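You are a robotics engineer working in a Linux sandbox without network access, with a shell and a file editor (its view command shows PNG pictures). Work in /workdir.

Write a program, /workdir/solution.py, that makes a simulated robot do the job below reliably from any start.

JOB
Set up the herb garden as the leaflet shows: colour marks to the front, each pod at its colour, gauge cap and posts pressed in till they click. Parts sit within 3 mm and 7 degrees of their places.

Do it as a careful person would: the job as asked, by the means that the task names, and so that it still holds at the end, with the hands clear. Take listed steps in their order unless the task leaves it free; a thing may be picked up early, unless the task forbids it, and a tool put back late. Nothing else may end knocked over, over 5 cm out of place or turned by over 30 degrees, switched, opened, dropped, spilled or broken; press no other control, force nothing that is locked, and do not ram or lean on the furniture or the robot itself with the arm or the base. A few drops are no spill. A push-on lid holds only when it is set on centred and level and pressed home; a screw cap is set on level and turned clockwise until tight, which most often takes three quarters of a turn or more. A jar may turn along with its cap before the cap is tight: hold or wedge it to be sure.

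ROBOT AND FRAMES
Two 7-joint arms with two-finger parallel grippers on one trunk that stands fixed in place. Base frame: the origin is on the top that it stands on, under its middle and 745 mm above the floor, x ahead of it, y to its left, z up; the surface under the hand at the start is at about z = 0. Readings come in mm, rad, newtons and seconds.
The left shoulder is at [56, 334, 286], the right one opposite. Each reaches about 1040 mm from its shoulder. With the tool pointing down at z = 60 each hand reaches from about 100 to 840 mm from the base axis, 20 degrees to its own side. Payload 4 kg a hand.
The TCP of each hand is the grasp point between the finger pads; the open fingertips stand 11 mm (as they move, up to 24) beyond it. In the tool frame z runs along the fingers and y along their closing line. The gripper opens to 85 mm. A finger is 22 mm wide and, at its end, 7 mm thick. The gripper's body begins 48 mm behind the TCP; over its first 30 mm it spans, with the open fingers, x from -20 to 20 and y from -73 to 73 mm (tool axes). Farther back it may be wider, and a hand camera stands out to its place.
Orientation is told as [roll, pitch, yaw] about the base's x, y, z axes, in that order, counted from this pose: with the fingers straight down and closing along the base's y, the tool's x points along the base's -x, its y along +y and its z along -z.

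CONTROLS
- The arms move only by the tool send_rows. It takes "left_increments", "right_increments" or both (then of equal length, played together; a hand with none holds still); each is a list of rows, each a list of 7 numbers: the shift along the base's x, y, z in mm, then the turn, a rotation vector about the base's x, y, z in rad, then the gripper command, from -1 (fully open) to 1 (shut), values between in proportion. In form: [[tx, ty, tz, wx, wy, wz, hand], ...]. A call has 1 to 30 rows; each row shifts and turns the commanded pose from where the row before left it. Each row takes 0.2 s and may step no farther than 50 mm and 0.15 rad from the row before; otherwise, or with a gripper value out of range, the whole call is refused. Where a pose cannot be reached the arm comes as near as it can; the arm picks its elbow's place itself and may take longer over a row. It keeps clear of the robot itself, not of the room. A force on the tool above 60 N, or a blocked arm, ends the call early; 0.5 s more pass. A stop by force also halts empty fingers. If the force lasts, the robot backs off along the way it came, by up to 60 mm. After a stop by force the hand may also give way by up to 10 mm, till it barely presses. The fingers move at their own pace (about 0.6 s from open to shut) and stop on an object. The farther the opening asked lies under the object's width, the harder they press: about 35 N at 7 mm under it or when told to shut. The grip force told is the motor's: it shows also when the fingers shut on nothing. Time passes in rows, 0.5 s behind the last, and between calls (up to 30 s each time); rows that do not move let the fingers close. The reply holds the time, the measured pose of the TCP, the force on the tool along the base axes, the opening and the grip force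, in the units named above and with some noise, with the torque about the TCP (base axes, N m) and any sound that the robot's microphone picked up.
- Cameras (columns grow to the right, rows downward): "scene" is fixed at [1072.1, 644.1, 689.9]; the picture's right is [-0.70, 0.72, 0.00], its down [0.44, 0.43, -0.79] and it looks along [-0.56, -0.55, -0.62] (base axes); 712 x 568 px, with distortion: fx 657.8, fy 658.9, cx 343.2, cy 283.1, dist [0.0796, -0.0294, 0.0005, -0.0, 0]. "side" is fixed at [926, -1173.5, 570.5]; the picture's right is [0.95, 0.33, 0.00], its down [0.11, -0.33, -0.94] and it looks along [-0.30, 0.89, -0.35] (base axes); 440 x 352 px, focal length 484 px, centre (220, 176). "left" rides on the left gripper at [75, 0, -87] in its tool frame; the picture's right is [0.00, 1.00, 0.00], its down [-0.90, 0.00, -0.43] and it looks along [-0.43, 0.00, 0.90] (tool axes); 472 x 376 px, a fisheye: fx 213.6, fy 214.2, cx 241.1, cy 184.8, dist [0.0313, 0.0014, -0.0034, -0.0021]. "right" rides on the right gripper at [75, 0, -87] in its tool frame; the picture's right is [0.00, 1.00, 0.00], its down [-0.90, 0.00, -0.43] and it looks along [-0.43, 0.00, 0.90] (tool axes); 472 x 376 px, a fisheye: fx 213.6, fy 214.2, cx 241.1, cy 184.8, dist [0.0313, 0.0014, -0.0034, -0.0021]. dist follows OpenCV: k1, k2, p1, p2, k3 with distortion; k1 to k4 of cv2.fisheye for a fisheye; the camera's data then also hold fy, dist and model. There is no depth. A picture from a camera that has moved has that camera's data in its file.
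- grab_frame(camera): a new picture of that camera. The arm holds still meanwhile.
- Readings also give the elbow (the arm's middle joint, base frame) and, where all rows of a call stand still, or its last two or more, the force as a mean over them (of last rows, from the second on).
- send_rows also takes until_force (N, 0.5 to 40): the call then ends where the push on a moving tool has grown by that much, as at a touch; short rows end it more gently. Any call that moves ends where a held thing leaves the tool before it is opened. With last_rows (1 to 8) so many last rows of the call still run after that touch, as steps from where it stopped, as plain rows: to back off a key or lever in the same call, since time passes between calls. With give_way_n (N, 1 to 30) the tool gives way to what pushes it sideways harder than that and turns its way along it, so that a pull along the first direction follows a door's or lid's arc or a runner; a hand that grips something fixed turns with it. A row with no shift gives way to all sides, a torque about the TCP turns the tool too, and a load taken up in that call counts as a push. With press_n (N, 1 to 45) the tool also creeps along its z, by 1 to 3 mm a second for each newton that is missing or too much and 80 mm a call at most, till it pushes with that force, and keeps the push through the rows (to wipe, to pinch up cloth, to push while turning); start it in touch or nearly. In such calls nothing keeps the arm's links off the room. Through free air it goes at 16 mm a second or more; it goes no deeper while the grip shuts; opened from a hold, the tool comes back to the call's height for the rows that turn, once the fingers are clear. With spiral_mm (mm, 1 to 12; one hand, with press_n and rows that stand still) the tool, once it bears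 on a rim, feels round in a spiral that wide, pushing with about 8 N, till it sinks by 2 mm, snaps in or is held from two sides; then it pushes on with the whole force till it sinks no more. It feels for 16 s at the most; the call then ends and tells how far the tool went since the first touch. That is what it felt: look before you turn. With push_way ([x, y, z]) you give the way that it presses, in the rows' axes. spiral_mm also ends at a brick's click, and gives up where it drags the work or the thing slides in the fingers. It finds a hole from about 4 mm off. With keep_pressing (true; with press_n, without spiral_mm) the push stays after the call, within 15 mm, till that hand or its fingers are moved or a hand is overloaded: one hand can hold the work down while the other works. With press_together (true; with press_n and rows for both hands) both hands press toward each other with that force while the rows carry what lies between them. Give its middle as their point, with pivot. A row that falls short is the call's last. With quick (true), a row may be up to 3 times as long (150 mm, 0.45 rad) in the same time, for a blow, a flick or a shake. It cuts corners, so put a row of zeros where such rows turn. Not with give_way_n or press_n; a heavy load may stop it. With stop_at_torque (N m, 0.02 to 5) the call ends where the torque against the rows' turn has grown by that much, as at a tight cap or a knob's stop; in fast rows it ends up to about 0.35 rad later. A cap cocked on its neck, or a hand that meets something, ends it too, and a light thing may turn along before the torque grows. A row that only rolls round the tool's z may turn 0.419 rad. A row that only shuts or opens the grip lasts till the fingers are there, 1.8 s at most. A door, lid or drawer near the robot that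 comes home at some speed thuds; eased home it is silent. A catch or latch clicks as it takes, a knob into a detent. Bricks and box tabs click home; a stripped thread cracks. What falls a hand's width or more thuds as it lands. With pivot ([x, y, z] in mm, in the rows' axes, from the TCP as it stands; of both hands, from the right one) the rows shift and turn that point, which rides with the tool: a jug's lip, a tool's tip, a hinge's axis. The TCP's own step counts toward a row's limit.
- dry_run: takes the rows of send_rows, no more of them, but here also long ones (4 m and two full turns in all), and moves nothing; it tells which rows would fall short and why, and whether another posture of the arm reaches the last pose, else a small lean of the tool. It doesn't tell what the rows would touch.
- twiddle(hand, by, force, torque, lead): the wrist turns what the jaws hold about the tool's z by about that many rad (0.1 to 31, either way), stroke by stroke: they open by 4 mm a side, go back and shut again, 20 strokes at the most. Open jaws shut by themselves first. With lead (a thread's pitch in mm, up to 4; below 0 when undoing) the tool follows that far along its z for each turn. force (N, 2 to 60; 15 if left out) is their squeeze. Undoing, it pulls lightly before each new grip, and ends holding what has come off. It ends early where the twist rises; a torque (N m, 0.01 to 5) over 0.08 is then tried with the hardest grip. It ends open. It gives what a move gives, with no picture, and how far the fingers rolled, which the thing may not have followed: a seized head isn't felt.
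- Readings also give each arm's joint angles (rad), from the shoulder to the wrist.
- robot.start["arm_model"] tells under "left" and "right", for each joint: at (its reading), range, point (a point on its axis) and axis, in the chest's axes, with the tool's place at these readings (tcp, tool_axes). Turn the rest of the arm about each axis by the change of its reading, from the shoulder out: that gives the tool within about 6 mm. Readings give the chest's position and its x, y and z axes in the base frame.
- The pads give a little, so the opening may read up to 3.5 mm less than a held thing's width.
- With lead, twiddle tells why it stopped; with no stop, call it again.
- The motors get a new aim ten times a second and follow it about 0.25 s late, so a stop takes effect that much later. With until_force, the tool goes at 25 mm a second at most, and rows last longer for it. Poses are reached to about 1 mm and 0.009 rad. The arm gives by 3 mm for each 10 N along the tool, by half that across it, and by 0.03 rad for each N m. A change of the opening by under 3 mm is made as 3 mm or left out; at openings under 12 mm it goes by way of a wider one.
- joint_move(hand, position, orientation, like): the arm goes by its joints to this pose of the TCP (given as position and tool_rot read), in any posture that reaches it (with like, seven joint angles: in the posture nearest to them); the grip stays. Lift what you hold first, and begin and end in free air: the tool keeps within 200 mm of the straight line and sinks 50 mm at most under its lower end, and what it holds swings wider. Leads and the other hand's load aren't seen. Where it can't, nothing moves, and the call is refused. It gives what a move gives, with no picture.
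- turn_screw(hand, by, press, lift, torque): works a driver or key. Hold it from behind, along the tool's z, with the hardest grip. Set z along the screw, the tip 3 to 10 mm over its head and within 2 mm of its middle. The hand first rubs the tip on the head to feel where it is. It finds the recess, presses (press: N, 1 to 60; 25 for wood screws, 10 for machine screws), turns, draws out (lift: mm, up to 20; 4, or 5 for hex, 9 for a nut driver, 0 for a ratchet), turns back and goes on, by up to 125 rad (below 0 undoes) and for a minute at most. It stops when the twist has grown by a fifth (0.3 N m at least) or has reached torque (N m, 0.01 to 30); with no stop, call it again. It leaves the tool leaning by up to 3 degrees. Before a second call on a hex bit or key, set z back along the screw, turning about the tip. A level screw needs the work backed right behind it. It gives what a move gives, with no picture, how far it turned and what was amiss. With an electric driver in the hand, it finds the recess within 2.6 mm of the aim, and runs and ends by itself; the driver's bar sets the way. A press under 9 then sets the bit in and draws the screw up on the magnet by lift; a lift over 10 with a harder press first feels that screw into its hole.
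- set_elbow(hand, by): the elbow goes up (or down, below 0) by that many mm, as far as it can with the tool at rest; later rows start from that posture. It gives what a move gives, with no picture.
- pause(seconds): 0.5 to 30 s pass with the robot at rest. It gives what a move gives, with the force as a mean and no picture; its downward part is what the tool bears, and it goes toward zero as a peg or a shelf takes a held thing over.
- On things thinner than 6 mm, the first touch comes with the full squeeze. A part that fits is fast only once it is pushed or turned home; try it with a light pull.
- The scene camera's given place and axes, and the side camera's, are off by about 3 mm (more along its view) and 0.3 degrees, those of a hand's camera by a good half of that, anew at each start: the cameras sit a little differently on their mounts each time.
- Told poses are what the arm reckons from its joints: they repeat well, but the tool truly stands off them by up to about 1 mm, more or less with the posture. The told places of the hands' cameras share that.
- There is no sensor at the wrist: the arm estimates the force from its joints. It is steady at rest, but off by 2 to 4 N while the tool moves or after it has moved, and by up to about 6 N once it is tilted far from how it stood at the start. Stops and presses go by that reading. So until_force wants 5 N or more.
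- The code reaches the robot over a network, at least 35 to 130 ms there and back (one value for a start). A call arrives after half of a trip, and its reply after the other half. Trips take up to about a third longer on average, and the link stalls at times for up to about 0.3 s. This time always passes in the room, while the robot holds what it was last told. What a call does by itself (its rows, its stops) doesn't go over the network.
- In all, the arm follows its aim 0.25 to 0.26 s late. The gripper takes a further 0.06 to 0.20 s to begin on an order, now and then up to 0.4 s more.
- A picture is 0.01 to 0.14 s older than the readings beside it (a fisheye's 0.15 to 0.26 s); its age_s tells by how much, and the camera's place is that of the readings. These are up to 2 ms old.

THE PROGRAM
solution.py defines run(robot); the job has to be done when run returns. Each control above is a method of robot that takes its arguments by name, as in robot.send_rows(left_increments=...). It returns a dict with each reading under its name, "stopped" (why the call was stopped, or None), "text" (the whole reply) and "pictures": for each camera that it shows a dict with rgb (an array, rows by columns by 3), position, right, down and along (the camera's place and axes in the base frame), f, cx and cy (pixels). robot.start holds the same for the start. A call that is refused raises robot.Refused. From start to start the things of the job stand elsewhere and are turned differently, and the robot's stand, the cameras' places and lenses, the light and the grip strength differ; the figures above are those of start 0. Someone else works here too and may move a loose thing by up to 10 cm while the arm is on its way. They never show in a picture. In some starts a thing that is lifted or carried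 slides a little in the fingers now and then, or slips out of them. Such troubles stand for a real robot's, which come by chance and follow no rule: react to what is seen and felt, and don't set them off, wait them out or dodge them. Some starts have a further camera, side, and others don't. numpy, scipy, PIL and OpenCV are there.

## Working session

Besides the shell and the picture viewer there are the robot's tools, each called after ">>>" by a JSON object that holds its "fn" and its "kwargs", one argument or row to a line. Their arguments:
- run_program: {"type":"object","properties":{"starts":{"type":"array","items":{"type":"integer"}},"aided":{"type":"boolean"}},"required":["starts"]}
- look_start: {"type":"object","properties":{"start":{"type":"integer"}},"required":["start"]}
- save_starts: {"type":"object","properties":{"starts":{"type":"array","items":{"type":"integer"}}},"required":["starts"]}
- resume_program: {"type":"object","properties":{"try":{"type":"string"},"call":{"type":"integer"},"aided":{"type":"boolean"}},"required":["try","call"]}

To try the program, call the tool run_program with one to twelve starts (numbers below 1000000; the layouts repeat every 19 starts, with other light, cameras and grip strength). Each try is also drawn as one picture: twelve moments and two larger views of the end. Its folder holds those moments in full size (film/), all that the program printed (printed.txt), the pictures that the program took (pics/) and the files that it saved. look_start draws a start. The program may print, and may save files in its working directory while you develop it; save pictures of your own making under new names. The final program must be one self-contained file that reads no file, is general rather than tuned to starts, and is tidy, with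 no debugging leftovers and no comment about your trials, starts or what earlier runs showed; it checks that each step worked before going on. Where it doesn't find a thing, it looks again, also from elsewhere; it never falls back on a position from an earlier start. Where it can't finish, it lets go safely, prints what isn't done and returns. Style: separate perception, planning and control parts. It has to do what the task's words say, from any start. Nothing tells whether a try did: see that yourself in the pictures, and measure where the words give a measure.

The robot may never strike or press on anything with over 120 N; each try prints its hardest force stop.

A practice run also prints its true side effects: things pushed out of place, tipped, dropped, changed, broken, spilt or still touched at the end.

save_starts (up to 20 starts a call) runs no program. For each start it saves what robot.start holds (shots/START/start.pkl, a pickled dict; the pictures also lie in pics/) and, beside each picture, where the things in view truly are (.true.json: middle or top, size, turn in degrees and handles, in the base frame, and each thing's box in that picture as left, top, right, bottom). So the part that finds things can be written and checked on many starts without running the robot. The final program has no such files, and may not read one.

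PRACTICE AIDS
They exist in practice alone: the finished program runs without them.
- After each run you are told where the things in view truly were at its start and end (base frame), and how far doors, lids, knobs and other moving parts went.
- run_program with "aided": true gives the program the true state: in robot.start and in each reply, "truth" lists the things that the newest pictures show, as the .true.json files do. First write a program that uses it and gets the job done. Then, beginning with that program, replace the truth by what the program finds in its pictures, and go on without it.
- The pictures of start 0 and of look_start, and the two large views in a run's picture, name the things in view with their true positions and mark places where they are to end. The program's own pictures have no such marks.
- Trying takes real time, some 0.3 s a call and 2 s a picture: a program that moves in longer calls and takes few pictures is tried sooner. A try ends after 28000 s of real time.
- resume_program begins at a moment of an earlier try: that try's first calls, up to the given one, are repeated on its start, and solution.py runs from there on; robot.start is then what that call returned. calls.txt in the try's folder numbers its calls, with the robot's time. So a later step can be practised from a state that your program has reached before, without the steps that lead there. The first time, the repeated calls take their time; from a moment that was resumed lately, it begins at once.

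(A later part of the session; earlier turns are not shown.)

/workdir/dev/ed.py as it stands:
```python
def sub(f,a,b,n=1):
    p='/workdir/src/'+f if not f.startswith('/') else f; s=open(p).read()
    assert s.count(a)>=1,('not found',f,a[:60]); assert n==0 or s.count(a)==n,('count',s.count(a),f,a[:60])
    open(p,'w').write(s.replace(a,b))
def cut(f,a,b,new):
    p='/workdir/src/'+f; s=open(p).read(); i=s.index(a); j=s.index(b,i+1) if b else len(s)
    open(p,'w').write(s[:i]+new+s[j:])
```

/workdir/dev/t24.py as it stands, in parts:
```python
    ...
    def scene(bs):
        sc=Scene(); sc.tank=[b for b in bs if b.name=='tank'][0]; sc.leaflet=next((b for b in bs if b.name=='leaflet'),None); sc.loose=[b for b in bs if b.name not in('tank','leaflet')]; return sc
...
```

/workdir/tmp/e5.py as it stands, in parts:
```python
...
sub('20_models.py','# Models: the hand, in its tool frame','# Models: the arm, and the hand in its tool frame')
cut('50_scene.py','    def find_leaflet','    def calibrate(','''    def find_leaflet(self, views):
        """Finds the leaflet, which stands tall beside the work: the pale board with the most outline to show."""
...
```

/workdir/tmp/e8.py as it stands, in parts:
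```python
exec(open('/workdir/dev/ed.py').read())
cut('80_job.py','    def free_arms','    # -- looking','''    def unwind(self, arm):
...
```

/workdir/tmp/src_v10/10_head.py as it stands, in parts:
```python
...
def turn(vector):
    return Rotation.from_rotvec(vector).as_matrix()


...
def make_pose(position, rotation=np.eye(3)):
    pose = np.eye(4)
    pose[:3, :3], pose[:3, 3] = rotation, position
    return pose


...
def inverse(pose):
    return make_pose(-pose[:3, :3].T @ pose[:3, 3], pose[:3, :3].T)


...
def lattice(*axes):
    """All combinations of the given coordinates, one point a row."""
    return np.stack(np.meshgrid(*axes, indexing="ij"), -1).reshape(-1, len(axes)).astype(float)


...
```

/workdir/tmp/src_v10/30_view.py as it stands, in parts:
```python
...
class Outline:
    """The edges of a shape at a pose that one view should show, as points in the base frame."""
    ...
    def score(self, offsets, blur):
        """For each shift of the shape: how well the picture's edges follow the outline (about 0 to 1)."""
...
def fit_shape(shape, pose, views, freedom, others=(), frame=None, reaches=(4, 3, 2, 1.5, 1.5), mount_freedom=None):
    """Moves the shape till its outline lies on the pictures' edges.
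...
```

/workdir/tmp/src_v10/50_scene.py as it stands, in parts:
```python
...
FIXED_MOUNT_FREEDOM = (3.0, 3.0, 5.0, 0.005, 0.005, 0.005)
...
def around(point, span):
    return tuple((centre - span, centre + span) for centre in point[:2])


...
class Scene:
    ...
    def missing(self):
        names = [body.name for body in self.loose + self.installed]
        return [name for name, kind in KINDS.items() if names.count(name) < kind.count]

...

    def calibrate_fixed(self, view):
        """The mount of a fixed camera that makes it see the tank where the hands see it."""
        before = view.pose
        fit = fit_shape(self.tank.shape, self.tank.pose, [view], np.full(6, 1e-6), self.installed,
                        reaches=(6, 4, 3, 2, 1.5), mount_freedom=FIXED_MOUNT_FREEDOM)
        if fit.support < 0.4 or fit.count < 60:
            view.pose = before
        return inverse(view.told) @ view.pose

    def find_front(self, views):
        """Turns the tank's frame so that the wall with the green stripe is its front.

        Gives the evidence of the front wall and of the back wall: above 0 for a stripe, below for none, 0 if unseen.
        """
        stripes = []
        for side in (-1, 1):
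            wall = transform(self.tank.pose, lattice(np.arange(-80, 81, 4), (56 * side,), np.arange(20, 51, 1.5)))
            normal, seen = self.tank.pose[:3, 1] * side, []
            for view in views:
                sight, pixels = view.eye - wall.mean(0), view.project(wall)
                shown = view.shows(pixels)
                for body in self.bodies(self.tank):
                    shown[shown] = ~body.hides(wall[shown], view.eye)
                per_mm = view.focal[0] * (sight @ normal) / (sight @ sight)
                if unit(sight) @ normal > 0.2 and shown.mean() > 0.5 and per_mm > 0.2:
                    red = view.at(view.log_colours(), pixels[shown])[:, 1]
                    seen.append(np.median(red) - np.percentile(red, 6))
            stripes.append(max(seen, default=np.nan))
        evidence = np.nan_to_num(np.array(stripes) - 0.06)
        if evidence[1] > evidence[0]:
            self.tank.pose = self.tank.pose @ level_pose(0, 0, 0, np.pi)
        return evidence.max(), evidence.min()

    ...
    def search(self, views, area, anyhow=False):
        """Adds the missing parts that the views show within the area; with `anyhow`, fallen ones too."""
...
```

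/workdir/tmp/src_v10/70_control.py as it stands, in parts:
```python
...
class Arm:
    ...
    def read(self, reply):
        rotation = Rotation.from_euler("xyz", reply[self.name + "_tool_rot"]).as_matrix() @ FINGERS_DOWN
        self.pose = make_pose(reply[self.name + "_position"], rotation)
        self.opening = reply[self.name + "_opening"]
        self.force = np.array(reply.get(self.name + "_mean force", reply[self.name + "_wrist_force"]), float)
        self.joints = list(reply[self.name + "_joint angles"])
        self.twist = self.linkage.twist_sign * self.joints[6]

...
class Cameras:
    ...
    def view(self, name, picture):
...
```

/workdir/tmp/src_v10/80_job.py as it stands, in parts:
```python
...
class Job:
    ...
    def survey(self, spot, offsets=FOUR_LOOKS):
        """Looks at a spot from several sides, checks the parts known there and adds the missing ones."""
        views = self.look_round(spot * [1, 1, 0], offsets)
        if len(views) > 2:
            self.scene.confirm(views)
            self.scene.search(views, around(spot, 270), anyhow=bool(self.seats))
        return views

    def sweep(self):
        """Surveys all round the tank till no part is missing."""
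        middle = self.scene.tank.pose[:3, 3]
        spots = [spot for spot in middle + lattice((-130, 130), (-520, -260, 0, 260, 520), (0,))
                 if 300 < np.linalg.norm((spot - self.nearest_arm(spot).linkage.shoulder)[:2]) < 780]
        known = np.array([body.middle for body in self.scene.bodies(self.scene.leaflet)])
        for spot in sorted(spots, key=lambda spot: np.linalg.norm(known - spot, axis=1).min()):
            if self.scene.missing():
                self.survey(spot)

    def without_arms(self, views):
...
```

```bash
cd /workdir; sed -n 330,600p src/80_job.py
```

```text
        part, arm, self.held = self.held, self.held.parent, None
        arm.set_opening(part.shape.width + RELEASE_ROOM)
        part.attach(None)
        self.withdraw(arm, grip_depth(arm.pose, part) + 22)

    def look_at_held(self):
        self.check_hold()
        arm = self.held.parent
        views = self.cameras.take_pair(arm)
        self.scene.track_held(self.held, views, arm.pose)
        return views

    def bring(self, seat):
        """Takes the held part over its place and looks at both; gives its goal in the tank's frame."""
        scene, part, arm = self.scene, self.held, self.held.parent
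        goal = plan_setting(arm.linkage, arm.pose, part.shape, inverse(part.local), self.goal(seat), seat.entry,
                            seat.slack - 1, self.obstacles())
        if goal is None:
            raise NoWay(f"the {part.name} cannot be set down as it is held")
        goal, self.suspect = inverse(scene.tank.pose) @ goal, None
        tops = [body.local[2, 3] + body.shape.height for body in scene.installed
                if abs(body.local[0, 3] - seat.x) < 160]
        rises = max([seat.entry + HOVER] + [top + 14 - seat.z for top in tops]), seat.entry + HOVER, seat.entry + 10
        hovers = [self.tool_above(goal, rise) for rise in rises]
        if part.shape is LAMP:
            hovers = [shifted(hovers[0], scene.tank.pose[:3, 1] * aside) for aside in (-120, 120, -90, 90)]
        self.go(arm, hovers)
        if not scene.track_garden(self.look_at_held()[:1], seat.x):
            raise Setback("the tank is not where it was")
        if part.shape is LAMP:
            self.go(arm, [self.tool_above(goal, rise) for rise in rises])
            self.look_at_held()
        return goal

    def tool_above(self, goal, rise):
        return shifted(self.scene.tank.pose @ goal @ inverse(self.held.local), UP * rise)

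    def insert(self, seat, goal):
        """Lowers the held part into its place; tells whether it went in."""
        part, arm = self.held, self.held.parent

        def miss():
            return (inverse(self.scene.tank.pose) @ part.pose - goal)[:3, 3]

        def is_in():
            beside = part.shape.round and np.hypot(*miss()[:2]) > 8
            return (miss()[2] <= seat.slack and not beside) or (seat.clicks and self.clicked())

        ends = [[0, 0, 0]] if part.shape.round else [[-140, 0, 0], [140, 0, 0]]
        free = arm.descend(self.tool_above(goal, seat.entry + 5), transform(part.local, ends), seat.play)
        self.check_hold()
        if not free:
            return False
        arm.lower(miss()[2] + 2 + 3 * seat.clicks, 5.0 if part.shape is DOME else TOUCH_FORCE)
        if not is_in():
            self.look_at_held()
        if not is_in() and np.hypot(*miss()[:2]) < 8:
            arm.wiggle(10, 4)
            if not is_in():
                self.look_at_held()
        self.check_hold()
        return is_in()

    def place(self, seat):
        part, arm = self.held, self.held.parent
        try:
            for _ in range(2):
                goal = self.bring(seat)
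                if self.insert(seat, goal):
                    break
                self.withdraw(arm, 20)
            else:
                raise NoWay(f"the {part.name} does not go in")
        except NoWay:
            self.put_down()
            raise
        self.release()
        self.occupy(seat, part, goal)

    def occupy(self, seat, part, local):
        part.parent, part.local = self.scene.tank, local
        self.scene.install(part)
        seat.part, seat.doubt, self.tried_grasps = part, None, []

    def put_down(self):
        """Sets the held part down at its resting place."""
        part, arm = self.held, self.held.parent
        goal = plan_setting(arm.linkage, arm.pose, part.shape, inverse(part.local), self.rest, 0, 5, self.obstacles())
        tool = (self.rest if goal is None else goal) @ inverse(part.local)
        self.go(arm, [shifted(tool, UP * rise) for rise in (LIFT, 28)])
        arm.descend(shifted(tool, UP * 25), [part.local[:3, 3]], 0.7)
        arm.lower(31)
        self.release()
        if part.shape.round:
            lean, place = part.shape.nearest_rest(part.pose, part.shape.floor(self.rest))
            part.pose = place @ part.shape.resting(lean)

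    def clicked(self):
        return self.link.snaps() > self.snaps_explained

    def click(self, arm, seat):
        """Presses on the part's top with the shut fingers till it snaps home; tells whether they met it."""
        self.scene.track_garden([self.cameras.take(arm.name)], seat.x)
        top = transform(seat.part.pose, UP * seat.part.shape.height)
        presses = plan_presses(arm.linkage, arm.pose, top, self.obstacles(seat.part))
        arm.set_opening(0)
        over = self.go(arm, [shifted(press, UP * 12) for press in presses])
        arm.settle(over, [UP * tip_depth(0)], 1.0, 2)
        arm.lower(17)
        met = arm.press_till(self.clicked)
        self.withdraw(arm, 25)
        return met

    def verify(self, seat, views, likely=True):
        """Checks that the part is at its place, if need be from other sides; if it is not, searches for it.

        A part that is seen nowhere is taken to be there still, if that is `likely`.
        """
        scene, part = self.scene, seat.part
        if scene.seated(part, views):
            return
        views = self.look_round(part.middle, TWO_LOOKS, 220)
        scene.track_garden(views[:-1], seat.x)
        if scene.seated(part, views):
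            return
        scene.installed.remove(part)
        self.survey(part.middle)
        if part.name not in scene.missing() or not likely:
            seat.part, seat.done = None, False
            raise Setback(f"the {part.name} did not stay at its place")
        scene.installed.append(part)
        seat.doubt = "is not plainly seen at its place"

    def review(self):
        """Looks whether the small parts that are in have stayed in."""
        thuds = self.link.thuds()
        for side in (-1, 1):
            seats = [seat for seat in self.seats if seat.done and seat.part.shape.round and not seat.clicks
                     and np.copysign(1, seat.x) == side and self.scene.uncovered(seat.part)]
            if seats:
                views = self.look_round(transform(self.scene.tank.pose, [80 * side, 0, 100]), [(0, 0)], 240)
                self.scene.track_garden(views[:-1], 80 * side)
            for seat in seats:
                self.verify(seat, views)
        self.thuds_explained = thuds

    def secure(self, seat):
        """Presses a part that is at its place till it clicks, if it is to click, or else looks at it."""
        arm = min(self.arms.values(), key=lambda arm: np.linalg.norm(arm.pose[:3, 3] - seat.part.middle))
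        met = True
        for _ in range(3):
            if seat.clicks and not self.clicked():
                met = self.click(arm, seat)
        if not (seat.clicks and self.clicked()):
            seat.doubt = "was not heard to click" if seat.clicks else None
            views = self.cameras.take_pair(arm)
            self.scene.track_garden(views[:1], seat.x)
            self.verify(seat, views, met)
        seat.done, self.snaps_explained = True, self.link.snaps()

    def install(self, seat):
        if seat.part is None:
            if self.held is None:
                self.fetch(seat)
            self.place(seat)
        self.secure(seat)

    def open_seats(self):
        return [seat for seat in self.seats if not seat.done]

    def advance(self):
        """Does the first step of the leaflet that is not done."""
        for seat in self.open_seats()[:1]:
            review_due = self.link.thuds() > self.thuds_explained or seat is self.seats[-1]
            if review_due and self.held is None and seat.part is None:
                self.review()
            self.install(seat)

    # -- going on after setbacks

    def search_seats(self):
        """Looks whether a lost part has dropped into a place: its own, or one that it has to be taken from."""
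        scene, shape = self.scene, KINDS[self.open_seats()[0].name].shape
        for seat in self.open_seats():
            names = [name for name in scene.missing() if KINDS[name].shape is shape]
            if names and seat.part is None and KINDS[seat.name].shape is shape and shape is not DECK:
                views = self.look_round(transform(self.goal(seat), shape.middle), TWO_LOOKS, 220)
                scene.track_garden(views[:-1], seat.x)
                for part in [Body(name, shape, self.goal(seat)) for name in names]:
                    if seat.part is None and scene.seated(part, views):
                        scene.loose.append(part)
                        if part.name == seat.name:
                            self.occupy(seat, part, level_pose(seat.x, 0, seat.z))

    def search_lost(self):
        """Looks where something was amiss; for what is still missing, in the places, all round, and on the garden."""
        if self.suspect is not None:
            self.survey(self.suspect)
        self.search_seats()
        self.sweep()
        if self.scene.missing() and self.scene.tank.shape is GARDEN:
            self.scene.search_garden(self.look_round(self.scene.tank.middle, FOUR_LOOKS, 280))

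    def recover(self):
        """Frees the hands and looks again at whatever may have changed."""
        if self.held and not self.held.parent.grips(self.held.shape.width):
            self.suspect = self.held.middle
            self.scene.loose.remove(self.held)
            self.held = None
        self.free_arms()
        if self.seats:
            self.searching = True
            try:
                with suppress(Setback):
                    self.follow_tank()
                if self.held is None:
                    self.search_lost()
            finally:
                self.searching = False

    def persist(self, step):
        """Tries a step till it works, with a new look after each setback; tells whether it did."""
        for attempt in range(ATTEMPTS):
            try:
                if attempt:
                    self.recover()
                step()
                return True
            except MISHAPS as setback:
                print(f"Setback: {setback}.")
        return False

    def work(self):
        if self.seats or self.persist(self.prepare):
            for _ in range(2 * len(self.seats)):
                if not self.open_seats() or not self.persist(self.advance):
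                    break

    def let_go(self):
        """Puts the held part back or, if there is no way there, sets it on whatever is under it."""
        with suppress(Setback):
            self.put_down()
        if self.held:
            self.held.parent.lower(self.held.shape.floor(self.held.pose))
            self.release()

    def finish(self):
        """Lets go of what is held and takes both hands away from the garden."""
        try:
            if self.held and self.held.parent.grips(self.held.shape.width):
                self.let_go()
            for arm in self.arms.values():
                self.withdraw(arm)
                if self.scene.tank:
                    self.park(arm, transform(self.scene.tank.pose, lattice((-150, 0, 150), (0,), (70, 230))))
        except MISHAPS as setback:
            print(f"Setback while leaving: {setback}.")

    def report(self):
        lines = [f"Not sure: the {seat.name} {seat.doubt}." for seat in self.seats if seat.done and seat.doubt]
        undone = [seat.name for seat in self.open_seats()] if self.seats else ["everything"]
        if undone:
            lines.append("Not done: " + ", ".join(undone) + ".")
        print("\n".join(lines) or "The herb garden is set up.")


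def run(robot):
    job = Job(robot)
    job.work()
    job.finish()
    job.report()
```

```bash
cd /workdir; cat > tmp/e1.py <<'EOF'
exec(open('dev/ed.py').read())
cut('50_scene.py','    def calibrate_fixed(self, view):','    def find_front(self, views):','''    def calibrate_fixed(self, view):
        """The mount of a fixed camera that makes it see the tank where the hands see it."""
        tank, before = self.tank, view.pose
        sight = tank.middle - view.eye
        pixel = np.linalg.norm(sight) / view.focal[0]
        offsets = pixel * lattice(np.arange(-18, 19), np.arange(-18, 19), (0,)) @ before[:3, :3].T
        offset = offsets[np.argmax(Outline(tank.shape, tank.pose, view, self.installed).score(offsets, 1.0))]
        view.pose = make_pose(view.eye, turn(np.cross(offset, sight) / (sight @ sight)) @ before[:3, :3])
        fit = fit_shape(tank.shape, tank.pose, [view], np.full(6, 1e-6), self.installed,
                        reaches=(4, 3, 2, 1.5), mount_freedom=FIXED_MOUNT_FREEDOM)
        if fit.support < 0.4 or fit.count < 60:
            view.pose = before
        return inverse(view.told) @ view.pose

''')
EOF
python3 tmp/t41.py; python3 tmp/e1.py; python3 tmp/t41.py
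```

```text
scene 79 before [[2.2, 4.5, 7.3], [2.2, 5.0, 7.3], [2.2, 5.1, 8.1]] after [[0.0, 0.0, 10.4], [0.0, 1.0, 9.5], [0.0, 1.0, 9.5]]
side 79 before [[1.4, 2.9, 3.6], [1.4, 3.0, 21.9], [1.4, 2.4, 12.2]] after [[1.0, 1.0, 1.4], [0.0, 1.1, 21.9], [0.0, 1.0, 15.0]]
32 scene [3.2 3.6 3.2] [0.  0.  3.6] 
70 scene [4.1 6.3 8.1] [0. 1. 5.] 
114 scene [7.3 7.3 7.3] [10.4  9.5  9.5] 
1008 scene [7.1 7.1 7.1] [9.1 9.1 9.2] 
scene 79 before [[2.2, 4.5, 7.3], [2.2, 5.0, 7.3], [2.2, 5.1, 8.1]] after [[0.0, 0.0, 1.0], [0.0, 1.0, 1.4], [0.0, 1.0, 5.0]]
side 79 before [[1.4, 2.9, 3.6], [1.4, 3.0, 21.9], [1.4, 2.4, 12.2]] after [[1.0, 1.0, 1.4], [0.0, 1.1, 21.9], [0.0, 1.4, 15.3]]
32 scene [3.2 3.6 3.2] [0.  0.  3.6] 
70 scene [4.1 6.3 8.1] [0. 1. 5.] 
1008 scene [7.1 7.1 7.1] [0. 0. 0.] 
```

```bash
cd /workdir; cat src/70_control.py; cat dev/wrap.py; ls runs | tail -30
```

```text
# ---------------------------------------------------------------------------
# Control
# ---------------------------------------------------------------------------

ROWS_PER_CALL = 30
TOUCH_FORCE = 8.0
MAX_PUSH = 54.0
SIDEWAYS_GIVE = 0.15    # mm for each N
EASY_POSTURE = [0.0, 0.4, 0.0, 1.3, 0.0, 1.5, 0.0]


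class Setback(Exception):
    """A step did not go as planned; it may be tried again after a new look."""


class NoWay(Setback):
    """There is no clear way to where the hand should go."""


class Link:
    """The robot's controls, with a record of what its microphone has picked up."""

    def __init__(self, robot):
        self.robot, self.start, self.heard = robot, robot.start, []

    def call(self, control, **arguments):
        try:
            reply = getattr(self.robot, control)(**arguments)
        except self.robot.Refused as refusal:
            raise Setback(f"{control} was refused: {refusal}") from refusal
        if reply.get("heard"):
            self.heard.append(str(reply["heard"]))
        return reply

    def snaps(self):
        return sum("snap" in sound or "click" in sound for sound in self.heard)

    def thuds(self):
        return sum("thud" in sound for sound in self.heard)


class Arm:
    """One arm with its gripper. `pose` is the measured pose of the TCP and `aim` the commanded one."""

    def __init__(self, link, name):
        self.link, self.name = link, name
        self.linkage = Linkage(link.start, name)
        self.read(link.start)
        self.aim, self.asked, self.cramped = self.pose, FULL_OPENING, False

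    def read(self, reply):
        rotation = Rotation.from_euler("xyz", reply[self.name + "_tool_rot"]).as_matrix() @ FINGERS_DOWN
        self.pose = make_pose(reply[self.name + "_position"], rotation)
        self.opening = reply[self.name + "_opening"]
        self.force = np.array(reply.get(self.name + "_mean force", reply[self.name + "_wrist_force"]), float)
        self.joints = list(reply[self.name + "_joint angles"])
        self.twist = self.linkage.twist_sign * self.joints[6]

    def grips(self, width):
        """Whether something of about that width keeps the jaws from shutting as far as asked."""
        return max(self.asked + 0.9, width - 4) < self.opening < width + 3

    def rows(self, poses):
        grip = float(np.clip(1 - 2 * self.asked / FULL_OPENING, -1, 1))
        return [[*map(float, (last - first)[:3, 3]), *map(float, turn_between(first, last)), grip]
                for first, last in zip([self.aim, *poses], poses)]

    def send(self, poses, **options):
        """Plays one row for each pose; gives the last reply."""
        for index in range(0, len(poses), ROWS_PER_CALL):
            part = list(poses[index:index + ROWS_PER_CALL])
            reply = self.link.call("send_rows", **{self.name + "_increments": self.rows(part)}, **options)
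            self.read(reply)
            if reply["stopped"] or "press_n" in options:
                self.aim = make_pose(self.pose[:3, 3], self.aim[:3, :3])
                break
            self.aim = part[-1]
        return reply

    def way(self, corners, shift, angle):
        """Poses from the aim through the corners, gentle at both ends of each leg."""
        poses, first, near = [], self.aim, self.twist
        for last in corners:
            count = int(np.ceil(self.linkage.steps(first, last, shift, angle, near)))
            sizes = np.r_[0.5, np.ones(max(count - 1, 0)), 0.5]
            poses += list(self.linkage.line(first, last, np.cumsum(sizes) / sizes.sum(), near))
            first, near = last, self.linkage.twist(last, near if count < 3 else 0.0)
        return poses

    def resync(self):
        if np.linalg.norm((self.aim - self.pose)[:3, 3]) > 2.5:
            self.aim = make_pose(self.pose[:3, 3], self.aim[:3, :3])
        if np.linalg.norm(turn_between(self.aim, self.pose)) > 0.016:
            self.aim = make_pose(self.aim[:3, 3], self.pose[:3, :3])

    def can_follow(self, corners):
        rows = self.rows(self.way(corners, 400, 0.8))
        verdict = self.link.call("dry_run", **{self.name + "_increments": rows})["text"]
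        self.cramped = "fall short" in verdict and "at its end" in verdict
        return "fall short" not in verdict

    def travel(self, corners, shift=45.0, angle=0.14):
        self.resync()
        poses = self.way(corners, shift, angle)
        reply = self.send(poses + poses[-1:])
        if reply["stopped"]:
            raise Setback(f"the {self.name} arm was stopped on its way")
        if not alike(self.pose, corners[-1], 6, 0.05):
            self.aim = self.pose
            raise Setback(f"the {self.name} arm fell short")

    def wound_up(self):
        """Whether the joints that roll the arm's links are turned far, or a joint's end has just barred a way."""
        rolls = np.abs(self.joints[0:5:2])
        return self.cramped or rolls.max() > 2.4 or rolls[:2].sum() > 2.9

    def unwind(self, pose):
        """Goes to a pose by the joints, into the posture that leaves them most room."""
        angles = Rotation.from_matrix(pose[:3, :3] @ FINGERS_DOWN.T).as_euler("xyz")
        self.read(self.link.call("joint_move", hand=self.name, position=pose[:3, 3].tolist(),
                                 orientation=angles.tolist(), like=EASY_POSTURE))
        self.aim, self.cramped = self.pose, False

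    def shift(self, offset, step=15.0, **options):
        count = int(np.linalg.norm(offset) / step) + 1
        return self.send([shifted(self.aim, offset * (index + 1) / count) for index in range(count)], **options)

    def lower(self, depth, force=TOUCH_FORCE):
        """Goes down by `depth` or till it touches; tells whether it touched."""
        return bool(self.shift(-UP * depth, 5.0, until_force=force)["stopped"])

    def wiggle(self, force, width):
        """Feels round for the way in while it pushes down."""
        self.send([self.aim] * 3, press_n=force, push_way=[0, 0, -1], spiral_mm=width)

    def press_till(self, done):
        """Pushes down ever harder, giving way sideways, till `done()`, and eases off; tells whether it met anything."""
        start, level, met = self.aim, self.pose[2, 3], False
        for _ in range(12):
            if done() or self.force[2] > MAX_PUSH - 3 or self.pose[2, 3] < level - 10:
                break
            push = UP * np.clip(0.3 * (MAX_PUSH - self.force[2]), 2, 7)
            reply = self.shift(SIDEWAYS_GIVE * self.force * [1, 1, 0] * (self.force[2] > TOUCH_FORCE) - push, 3.0)
            met = met or self.force[2] > 2 * TOUCH_FORCE
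            if reply["stopped"]:
                break
        self.shift((start - self.aim)[:3, 3] + UP * 3, 8.0)
        return met or done()

    def set_opening(self, opening):
        self.asked = min(opening, FULL_OPENING)
        return self.send([self.aim])

    def settle(self, goal, probes, tolerance, tries=5):
        """Corrects the aim till the probes (points in the tool frame) are where the goal puts them."""
        for attempt in range(tries + 1):
            misses = transform(goal, probes) - transform(self.pose, probes)
            miss = np.linalg.norm(misses[:, :2], axis=1).max()
            if miss < tolerance * (1 + 0.15 * attempt) or attempt == tries:
                return miss
            rotation = turn_between(self.pose, goal)
            spread = np.linalg.norm((misses - misses.mean(0))[:, :2], axis=1).max()
            if np.linalg.norm(rotation) < 0.012:
                rotation = rotation * UP * (spread > tolerance / 2)
            lever = transform(self.pose, probes).mean(0) - self.pose[:3, 3]
            offset = (misses.mean(0) - np.cross(rotation, lever)) * (1.0 if miss > 2 else 0.7)
            target = make_pose(self.aim[:3, 3] + offset, turn(rotation) @ self.aim[:3, :3])
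            self.send(self.way([target], 15, 0.08))

    def descend(self, goal, probes, tolerance):
        """Lines up over the goal, feels its way down and settles there; tells whether the way was free."""
        depth = max(self.pose[2, 3] - goal[2, 3], 0)
        self.settle(shifted(goal, UP * depth), probes, 2.0, 1)
        if self.lower(max(self.pose[2, 3] - goal[2, 3], 0)):
            return False
        self.settle(goal, probes, tolerance)
        return True


class Cameras:
    """Takes pictures, with the robot masked out and the mounts as far as they are calibrated."""

    def __init__(self, link, arms):
        self.link, self.arms = link, arms
        pictures = link.start["pictures"]
        self.fixed = [name for name in pictures if name not in arms]
        self.mounts = {name: np.eye(4) for name in pictures}
        self.in_tool = {name: inverse(arm.pose) @ told_pose(pictures[name]) for name, arm in arms.items()}
        self.woods = {}
        self.first_views = [self.view(name, picture) for name, picture in pictures.items()]

    def view(self, name, picture):
        view = View(picture, self.mounts[name])
        for arm in self.arms.values():
            balls = hand_balls(arm.opening)
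            if arm.name == name:
                arm.pose = view.told @ inverse(self.in_tool[name])
            if arm.name == name or name in self.fixed:
                balls = balls[balls[:, 2] < -70]
                for block in hand_blocks(arm.opening):
                    view.hide(transform(arm.pose, block), 1 if name in self.fixed else 2)
            if arm.name != name:
                view.hide_balls(ball_centres(arm.pose, balls), balls[:, 3])
        if name not in self.woods:
            self.woods[name] = wood_colour(view, np.mean([arm.pose[:3, 3] for arm in self.arms.values()], 0))
        view.wood = self.woods[name]
        return view

    def take(self, name):
        return self.view(name, self.link.call("grab_frame", camera=name)["pictures"][name])

    def take_pair(self, arm):
        """A picture from the hand and one from the side."""
        return [self.take(name) for name in [arm.name] + self.fixed[:1]]




# ---- development wrapper (never part of the final program)
import pickle, time, json, os, traceback, builtins
np.set_printoptions(precision=2, suppress=True, linewidth=220)
_cfg = json.load(open('/workdir/dev/cfg.json')) if os.path.exists('/workdir/dev/cfg.json') else {}
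_G = {'calls': 0, 'pics': 0, 'job': None, 'truth': None, 't': 0, 'step': -1, 'odd': {}}
def _log(*a):
    with open('log.txt', 'a') as f: builtins.print(*a, file=f)
def print(*a):
    _log('!!', *a); builtins.print(f"t{_G['t']}", *a)
def _p(P):
    return f"{P[:3,3].round(1)} yaw {np.degrees(yaw_of(P)):.2f} tilt {(P[:2,2]*1000).round()}"
def _rel(P):
    j = _G['job']; return _p(inverse(j.scene.tank.pose) @ P)
class _Robot:
    def __init__(s, r): s._r = r; s.Refused = r.Refused; s.start = r.start
    def __getattr__(s, n):
        f = getattr(s._r, n)
        def call(**k):
            r = f(**k); _G['calls'] += 1
            if r.get('truth'): _G['truth'] = r['truth']
            _G['t'] = r.get('time_s', _G['t'])
            if n == 'send_rows':
                h = 'left' if 'left_increments' in k else 'right'; rows = np.array(k[h + '_increments']); o = {a: b for a, b in k.items() if 'increments' not in a and a != 'push_way'}
                extra = {a: b for a, b in r.items() if not a.startswith(('left_', 'right_', 'chest', 'stopped', 'left joints', 'right joints')) and a not in ('text', 'pictures', 'time_s', 'truth')}
                st = r['stopped']; st = '' if not st else 'TOUCH' if 'as much as was asked' in st else 'STOP ' + st
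                _log(f"   #{_G['calls']} t{_G['t']} {h[0]} n{len(rows)} d{rows[:,:3].sum(0).round(1)} w{(rows[:,3:6].sum(0)*1000).round()} {o or ''} -> {r[h+'_position']} F{np.round(r.get(h+'_mean force', r[h+'_wrist_force']),1)} o{r[h+'_opening']}/{r[h+'_grip_force']} {st} {extra or ''}")
            elif n == 'dry_run':
                if 'short' in r['text']: _log('   dry', r['text'][:200])
            elif n == 'grab_frame':
                if 'heard' in r: _log('   heard in picture call', r['heard'])
            else: _log(f"   #{_G['calls']} t{_G['t']}", n, k, r['stopped'], r[k['hand'] + '_position'], r[k['hand'] + '_joint angles'])
            return r
        return call
def _wrap(cls, name, after=None, before=None):
    if name not in cls.__dict__: return
    f = cls.__dict__[name]; static = isinstance(f, staticmethod); f = f.__func__ if static else f
    def g(*a, **k):
        try: before and before(*a, **k)
        except Exception: _log('wrapper:', traceback.format_exc()[-200:])
        r = f(*a, **k)
        if after:
            try: after(r, *a, **k)
            except Exception: _log('wrapper:', traceback.format_exc()[-200:])
        return r
    setattr(cls, name, staticmethod(g) if static else g)
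_fit_shape = fit_shape
def fit_shape(*a, **k):
    _G['fit'] = r = _fit_shape(*a, **k); return r
_slide = slide_to_edges
def slide_to_edges(*a, **k):
    r = _slide(*a, **k); _G['edge'] = r[0]; _G['edges'] = (_G.get('edges', []) + [round(float(r[0]), 2)])[-4:]; return r
def _f(): f = _G['fit']; return f"{f.support:.2f}/{f.weakest:.2f}/{f.count}"
def _bodies(j): return [(b.name, next(n for n, v in globals().items() if v is b.shape), b.pose, b is j.held) for b in j.scene.bodies()]
_NAMES = {'herb garden tank': 'tank', 'planting deck': 'deck', 'grow lamp': 'lamp', 'level float': 'float', 'pod basket': 'basket', 'pod dome': 'dome',
          'basil pod': 'green pod', 'chive pod': 'purple pod', 'dill pod': 'yellow pod', 'chilli pod': 'red pod'}
def _compare(j):
    for t in _G['truth'] or []:
        n = _NAMES.get(t['name'], t['name']); bs = [b for b in j.scene.bodies() if b.name == n]
        if not j.seats: continue
        b = min(bs, key=lambda b: np.linalg.norm(b.middle - t['centre']), default=None)
        d = np.array([99, 99, 99.]) if b is None else np.array(t['centre']) - b.middle
        if b is not None and b is j.held:
            _log(f"    true held - belief, tool axes {(d @ b.parent.pose[:3,:3]).round(1)} tilt {t['tilt']} vs {np.degrees(lean_of(b.pose)):.1f}" + (' SLID' if np.linalg.norm(d) > 3.2 or abs(t['tilt'] - np.degrees(lean_of(b.pose))) > 2.5 else ''))
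        elif np.linalg.norm(d) > 6 or abs(t['tilt'] - np.degrees(lean_of(b.pose))) > 5:
            key = (n, tuple(np.round(np.array(t['centre']) / 6)), round(t['tilt'] / 5))
            if key not in _G['odd']: _G['odd'][key] = 1; _log('    ODD', n, t['centre'], 'yaw', t['yaw'], 'tilt', t['tilt'], 'true - belief', d.round())
def _take(v, cams, name):
    _G['pics'] += 1; j = _G['job']; v.tag = _G['pics']
    d = dict(v.__dict__); d['_maps'] = {}; d['image'] = v.image.astype(np.float16)
    pickle.dump({'view': d, 'name': name, 'bodies': _bodies(j), 'truth': _G['truth'], 'tools': {h: (a.pose, a.opening) for h, a in j.arms.items()}}, open(f'v{v.tag:03d}.pkl', 'wb'))
    _log(f"  pic {v.tag} {name} #{_G['calls']}"); _compare(j)
_wrap(Cameras, 'take', _take)
def _save(r, job, *a):
    _G['step'] += 1
    rb = job.link.robot; job.link.robot = None; fv = job.cameras.first_views; job.cameras.first_views = []; st = job.link.start; job.link.start = None
    class P(pickle.Pickler):
        def persistent_id(s, o):
            if isinstance(o, Shape): return ('S', next(n for n, v in globals().items() if v is o))
            if isinstance(o, type) and o.__name__ in globals() and globals()[o.__name__] is o and o.__module__ == Job.__module__: return ('C', o.__name__)
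    P(open(f"state{_G['step']:02d}.pkl", 'wb')).dump((job, _G['step'], _G['calls']))
    job.link.robot = rb; job.cameras.first_views = fv; job.link.start = st
    _log(f" saved state {_G['step']} at call {_G['calls']}")
def _restore(path, robot):
    class U(pickle.Unpickler):
        def persistent_load(s, i): return globals()[i[1]]
    job, step, calls = U(open(path, 'rb')).load()
    job.link.robot, job.link.start = robot, robot.start; _G.update(job=job, step=step, calls=calls)
    job.scene.__dict__.setdefault('vanished', []); job.__dict__.setdefault('thuds_explained', 0); job.__dict__.setdefault('tried_grasps', []); job.__dict__.setdefault('rest', getattr(job, 'taken_from', None))
    job.linkages = {n: a.linkage for n, a in job.arms.items()}
    for a in job.arms.values():
        a.read(robot.start); a.__dict__.setdefault('cramped', False)
    if job.seats:
        new = leaflet_steps([s.name.split()[0] for s in job.seats[7:11]])
        for n, o in zip(new, job.seats): n.part = o.part; n.done = o.__dict__.get('done', o.part is not None)
        job.__dict__.setdefault('snaps_explained', job.link.snaps())
        job.seats = new[:_cfg.get('until')]
    return job
_wrap(Job, '__init__', before=lambda j, r: _G.update(job=j))
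_inst = Job.install
def _install(j, seat):
    _log(f"== {seat.name} {seat.x} t{_G['t']} cpu {time.process_time():.0f}"); _inst(j, seat); _save(None, j)
Job.install = _install
_wrap(Job, 'recover', None, lambda j: (_log(f"== recover t{_G['t']}"), _save(None, j)))
_wrap(Job, 'review', None, lambda j: _log(f"== review t{_G['t']}"))
_share = colour_share
def colour_share(*a):
    r = _share(*a); _G['share'] = round(float(r), 2); return r
def _prepared(r, j):
    _log('tank', _p(j.scene.tank.pose), 'missing', j.scene.missing(), [s.name for s in j.seats[7:11]])
    for b in j.scene.loose: _log('  ', b.name, _p(b.pose))
    _save(r, j)
_wrap(Job, 'prepare', _prepared)
_wrap(Scene, 'search', lambda r, s, *a, **k: _log(' search, missing then', s.missing()))
_wrap(Scene, 'search_garden', lambda r, s, *a, **k: _log(' search garden, missing then', s.missing()))
_wrap(Scene, 'find_front', lambda r, s, *a, **k: _log(' front', r))
_wrap(Scene, 'find_tank', lambda r, s, *a, **k: _log(' find_tank', r, s.tank and _p(s.tank.pose)))
_wrap(Scene, 'calibrate', lambda r, s, v: _log(' calib', _f(), None if r is None else (r[:3, 3].round(2), (Rotation.from_matrix(r[:3, :3]).as_rotvec() * 1000).round(1)), 'tank', _p(s.tank.pose)))
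_wrap(Scene, 'refine', lambda r, s, part, views: _log('  refine', r, part.name, f"edge {_G['edge']:.2f}", _p(part.pose)))
_wrap(Scene, 'seated', lambda r, s, part, views, *a: _log('  seated', r, part.name, 'colour', _G.pop('share', None), f"edge {_G['edges'][-len(views):]}", _f(), _rel(_G['fit'].pose)))
_wrap(Scene, 'track_garden', lambda r, s, *a, **k: _log('  garden', r, _f(), _p(_G['fit'].pose)))
_wrap(Scene, 'track_held', lambda r, part, view, tool: _log('  held', round(float(r), 2), 'moved', (inverse(tool) @ part.pose - _G['loc'])[:3, 3].round(1), (turn_between(_G['loc'], inverse(tool) @ part.pose) * 1000).round()), lambda part, view, tool: _G.update(loc=inverse(tool) @ part.pose))
_wrap(Job, 'choose', lambda r, j, ts, e: _log(' choose', len(ts), *([] if r is None else [r.part.name, r.part.middle.round(), f'lean {lean_of(r.part.pose):.2f}', r.hand, f'pitch {np.arccos(np.clip(-r.grip[2,2],-1,1)):.1f} cost {r.cost:.1f} to', r.goal[:3, 3].round(), f'lean {lean_of(r.goal):.2f}'])))
_wrap(Scene, 'free_places', lambda r, *a: _log(' free', [p[:2, 3].round().tolist() for p in r]))
def _joints(r, a, reply): _G[a.name] = np.maximum(_G.get(a.name, 0), np.abs(a.joints))
_wrap(Arm, 'read', _joints)
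def _heldrel(r, *a, **k):
    j = _G['job']
    if j.held is not None and np.linalg.norm((j.held.pose - j.scene.tank.pose)[:2, 3]) < 170: _log('    part in tank frame', _rel(j.held.pose), '' if r is None else round(float(r), 2))
for _n in ('lower', 'wiggle', 'settle'): _wrap(Arm, _n, _heldrel)
_run = run
def run(robot):
    robot = _Robot(robot)
    try:
        if _cfg.get('state'):
            job = _restore(_cfg['state'], robot)
            if _cfg.get('recover'): job.recover()
            job.work(); job.finish(); job.report()
        else: _run(robot)
    except Exception:
        _log(traceback.format_exc()); print(traceback.format_exc()[-200:])
    _log(f"end t{_G['t']} cpu {time.process_time():.0f} joints {_G.get('left')} {_G.get('right')}")
# practice only: let go of chosen parts on purpose, to try the recovery
_bring = Job.bring
def _dropping(j, seat):
    plan = _cfg.get('drops', {})
    key = seat.name.split()[-1]
    if key in plan and not _G.get('dropped' + key):
        _G['dropped' + key] = True
        arm, part = j.held.parent, j.held
        rng = np.random.default_rng(int(abs(j.scene.tank.pose[1, 3]) * 7 + len(key) * 1000 + j.link.start['left_position'][0]) + _cfg.get('seed', 0))
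        if rng.random() < _cfg.get('chance', 1):
            route_to = j.goal(seat)[:3, 3]
            for _ in range(200):
                u = rng.uniform(0.1, 1.0); spot = part.middle * (1 - u) + route_to * u + rng.normal(0, 1, 3) * [60, 40, 0] * (key != 'deck'); spot[2] = 20
                if key == 'deck' or (min(b.distance(spot) for b in j.obstacles()) > 55 and spot[0] < 640): break
            tilt = 0 if key == 'deck' else rng.uniform(*plan[key]) * rng.choice([-1, 1])
            tool = make_pose([spot[0], spot[1], 0], tool_rotation(arm.linkage.heading(arm.pose) + rng.uniform(-0.8, 0.8), tilt))
            low = ball_centres(tool, j.balls(arm))[:, 2] - j.balls(arm)[:, 3]
            try:
                j.go(arm, [shifted(tool, UP * (h - low.min())) for h in ((90, 100) if key == 'deck' else (30, 50, 80))])
                _log(f'DROP {key} at {spot.round()} tilt {tilt:.1f}')
                asked = arm.asked; arm.set_opening(part.shape.width + 14); arm.shift(UP * 70); arm.set_opening(asked)
            except NoWay: _log('no drop')
            j.check_hold()
    return _bring(j, seat)
Job.bring = _dropping
_insert = Job.insert
def _dropping_over(j, seat, goal):
    key = seat.name.split()[-1]
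    if key in _cfg.get('over', []) and not _G.get('over' + key):
        _G['over' + key] = True
        arm, part = j.held.parent, j.held
        rng = np.random.default_rng(int(abs(j.scene.tank.pose[1, 3]) * 7 + sum(map(ord, key)) * 1000 + j.link.start['left_position'][0]) + _cfg.get('seed', 0))
        if rng.random() < _cfg.get('chance', 1):
            aside = rng.random() < _cfg.get('aside', 0.5) and key != 'lamp'
            if aside:
                a = rng.uniform(0, 2 * np.pi); arm.shift(rng.uniform(15, 50) * np.array([np.cos(a), np.sin(a), 0]))
            else:
                arm.settle(j.tool_above(goal, seat.entry + 5), transform(part.local, [[0, 0, 0]]), seat.play)
                arm.lower(rng.uniform(0, 0.6) * seat.entry + 1)
            _log(f'DROP {key} aside {aside} at', _rel(part.pose))
            asked = arm.asked; arm.set_opening(part.shape.width + 8); arm.shift(UP * 60); arm.set_opening(asked)
            j.check_hold()
    return _insert(j, seat, goal)
Job.insert = _dropping_over
021_start64
021_start68
021_start70
021_start72
021_start73
021_start75
022_start47
022_start59
022_start60
022_start61
022_start65
022_start66
022_start67
022_start69
022_start71
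022_start74
022_start76
022_start77
023_start1000
023_start1001
023_start1002
023_start1003
023_start1004
023_start1005
023_start1006
023_start1007
023_start1008
023_start1009
023_start1010
023_start1011
```

```bash
cd /workdir; ls runs/023_start1003 runs/023_start1003/film; cat runs/023_start1003/printed.txt; wc -l runs/023_start1003/calls.txt; sed -n 1,12p runs/023_start1003/calls.txt | cut -c1-260; ls runs/023_start1003/pics | grep png | tr '\n' ' '
```

```text
runs/023_start1003:
calls.txt
film
film.png
pics
printed.txt
solution.py

runs/023_start1003/film:
00_0s.png
01_78s.png
02_122s.png
03_192s.png
04_280s.png
05_346s.png
06_414s.png
07_458s.png
08_530s.png
09_632s.png
10_656s.png
11_672s.png
Setback: the cap does not go in.
The herb garden is set up.
515 runs/023_start1003/calls.txt
1 10.5 s send_rows
2 10.5 s dry_run
3 12.9 s send_rows
4 12.9 s grab_frame
5 13.0 s dry_run
6 16.6 s send_rows
7 16.6 s grab_frame
8 16.7 s dry_run
9 20.3 s send_rows
10 20.3 s grab_frame
11 20.5 s grab_frame
12 20.6 s grab_frame
000_left.png 000_right.png 000_scene.png 000_side.png 005_left.png 009_left.png 012_left.png 013_scene.png 014_side.png 019_right.png 023_right.png 026_right.png 030_right.png 033_right.png 034_scene.png 038_left.png 041_left.png 045_left.png 048_left.png 049_scene.png 053_right.png 056_right.png 067_right.png 068_scene.png 079_right.png 080_scene.png 085_right.png 086_scene.png 089_left.png 092_left.png 101_left.png 102_scene.png 110_left.png 111_scene.png 114_right.png 117_right.png 126_right.png 127_scene.png 131_right.png 132_scene.png 135_right.png 136_scene.png 140_right.png 141_scene.png 147_right.png 148_scene.png 151_right.png 152_scene.png 163_left.png 164_scene.png 167_right.png 170_right.png 178_right.png 179_scene.png 183_right.png 184_scene.png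 186_right.png 187_scene.png 191_right.png 192_scene.png 196_right.png 197_scene.png 203_left.png 206_left.png 214_left.png 215_scene.png 221_left.png 222_scene.png 225_left.png 228_left.png 234_left.png 235_scene.png 241_left.png 242_scene.png 245_left.png 248_left.png 254_left.png 255_scene.png 261_left.png 262_scene.png 265_left.png 268_left.png 274_left.png 275_scene.png 281_left.png 282_scene.png 285_left.png 288_left.png 294_left.png 295_scene.png 301_left.png 302_scene.png 305_left.png 308_left.png 314_left.png 315_scene.png 321_left.png 322_scene.png 325_left.png 328_left.png 334_left.png 335_scene.png 341_left.png 342_scene.png 345_left.png 348_left.png 354_left.png 355_scene.png 361_left.png 362_scene.png 365_left.png 368_left.png 374_left.png 375_scene.png 381_left.png 382_scene.png 385_left.png 388_left.png 394_left.png 395_scene.png 401_left.png 402_scene.png 405_left.png 408_left.png 414_left.png 415_scene.png 422_left.png 423_scene.png 426_left.png 429_left.png 435_left.png 436_scene.png 442_left.png 443_scene.png 447_right.png 450_right.png 457_right.png 458_scene.png 464_right.png 477_left.png 480_left.png 487_left.png 488_scene.png 494_left.png 506_right.png 507_scene.png 511_left.png 512_scene.png 515_right.png 518_right.png 525_right.png 526_scene.png 529_right.png 530_scene.png 538_right.png 539_scene.png 
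```

```bash
cd /workdir; cat > tmp/e2.py <<'EOF'
exec(open('dev/ed.py').read())
sub('80_job.py','''        for spot in sorted(spots, key=lambda spot: np.linalg.norm(known - spot, axis=1).min()):
            if self.scene.missing():
                self.survey(spot)
''','''        spots.sort(key=lambda spot: np.linalg.norm(known - spot, axis=1).min())
        surveys = [(spot, self.survey(spot)) for spot in spots if self.scene.missing()]
        for spot, views in surveys:
            if len(views) > 3:      # something may have stood in the way of the fixed camera
                self.scene.search(views[:-1], around(spot, 270))
''')
EOF
python3 tmp/e2.py; dev/build.sh dev/wrap.py; cat dev/ev.sh dev/blk.sh; cat dev/cfg.json
```

```text
2505 solution.py
#!/bin/bash
# ev.sh run: the events of a log
grep -E "^==|DROP|ODD|!!| choose| free|search|refine False|dry|STOP|SLID|^end" /workdir/runs/$1/log.txt | awk '/^== [^r]/{h=$0; next} /choose/ && / lean 0.0[0-9] (left|right)/{next} {if(h){print h; h=""}; print}' | sed -E 's/  +/ /g; s/\[ /[/g; s/\.0([],])/\1/g; s/ cpu [0-9]+//' | uniq -c | sed -E 's/^ +1 //' | cut -c1-${W:-140}
#!/bin/bash
# blk.sh run pattern [nth]: print the block of the log
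awk -v p="$2" -v n="${3:-1}" '/^==/{on=0} $0 ~ "^== " p {c++; if(c==n) on=1} on' /workdir/runs/$1/log.txt | sed -E 's/  +/ /g; s/\[ /[/g; s/w\[-?0\. -?0\. -?0\.\] ?//; s/until_force/uf/' | cut -c1-${W:-150}
{}
```

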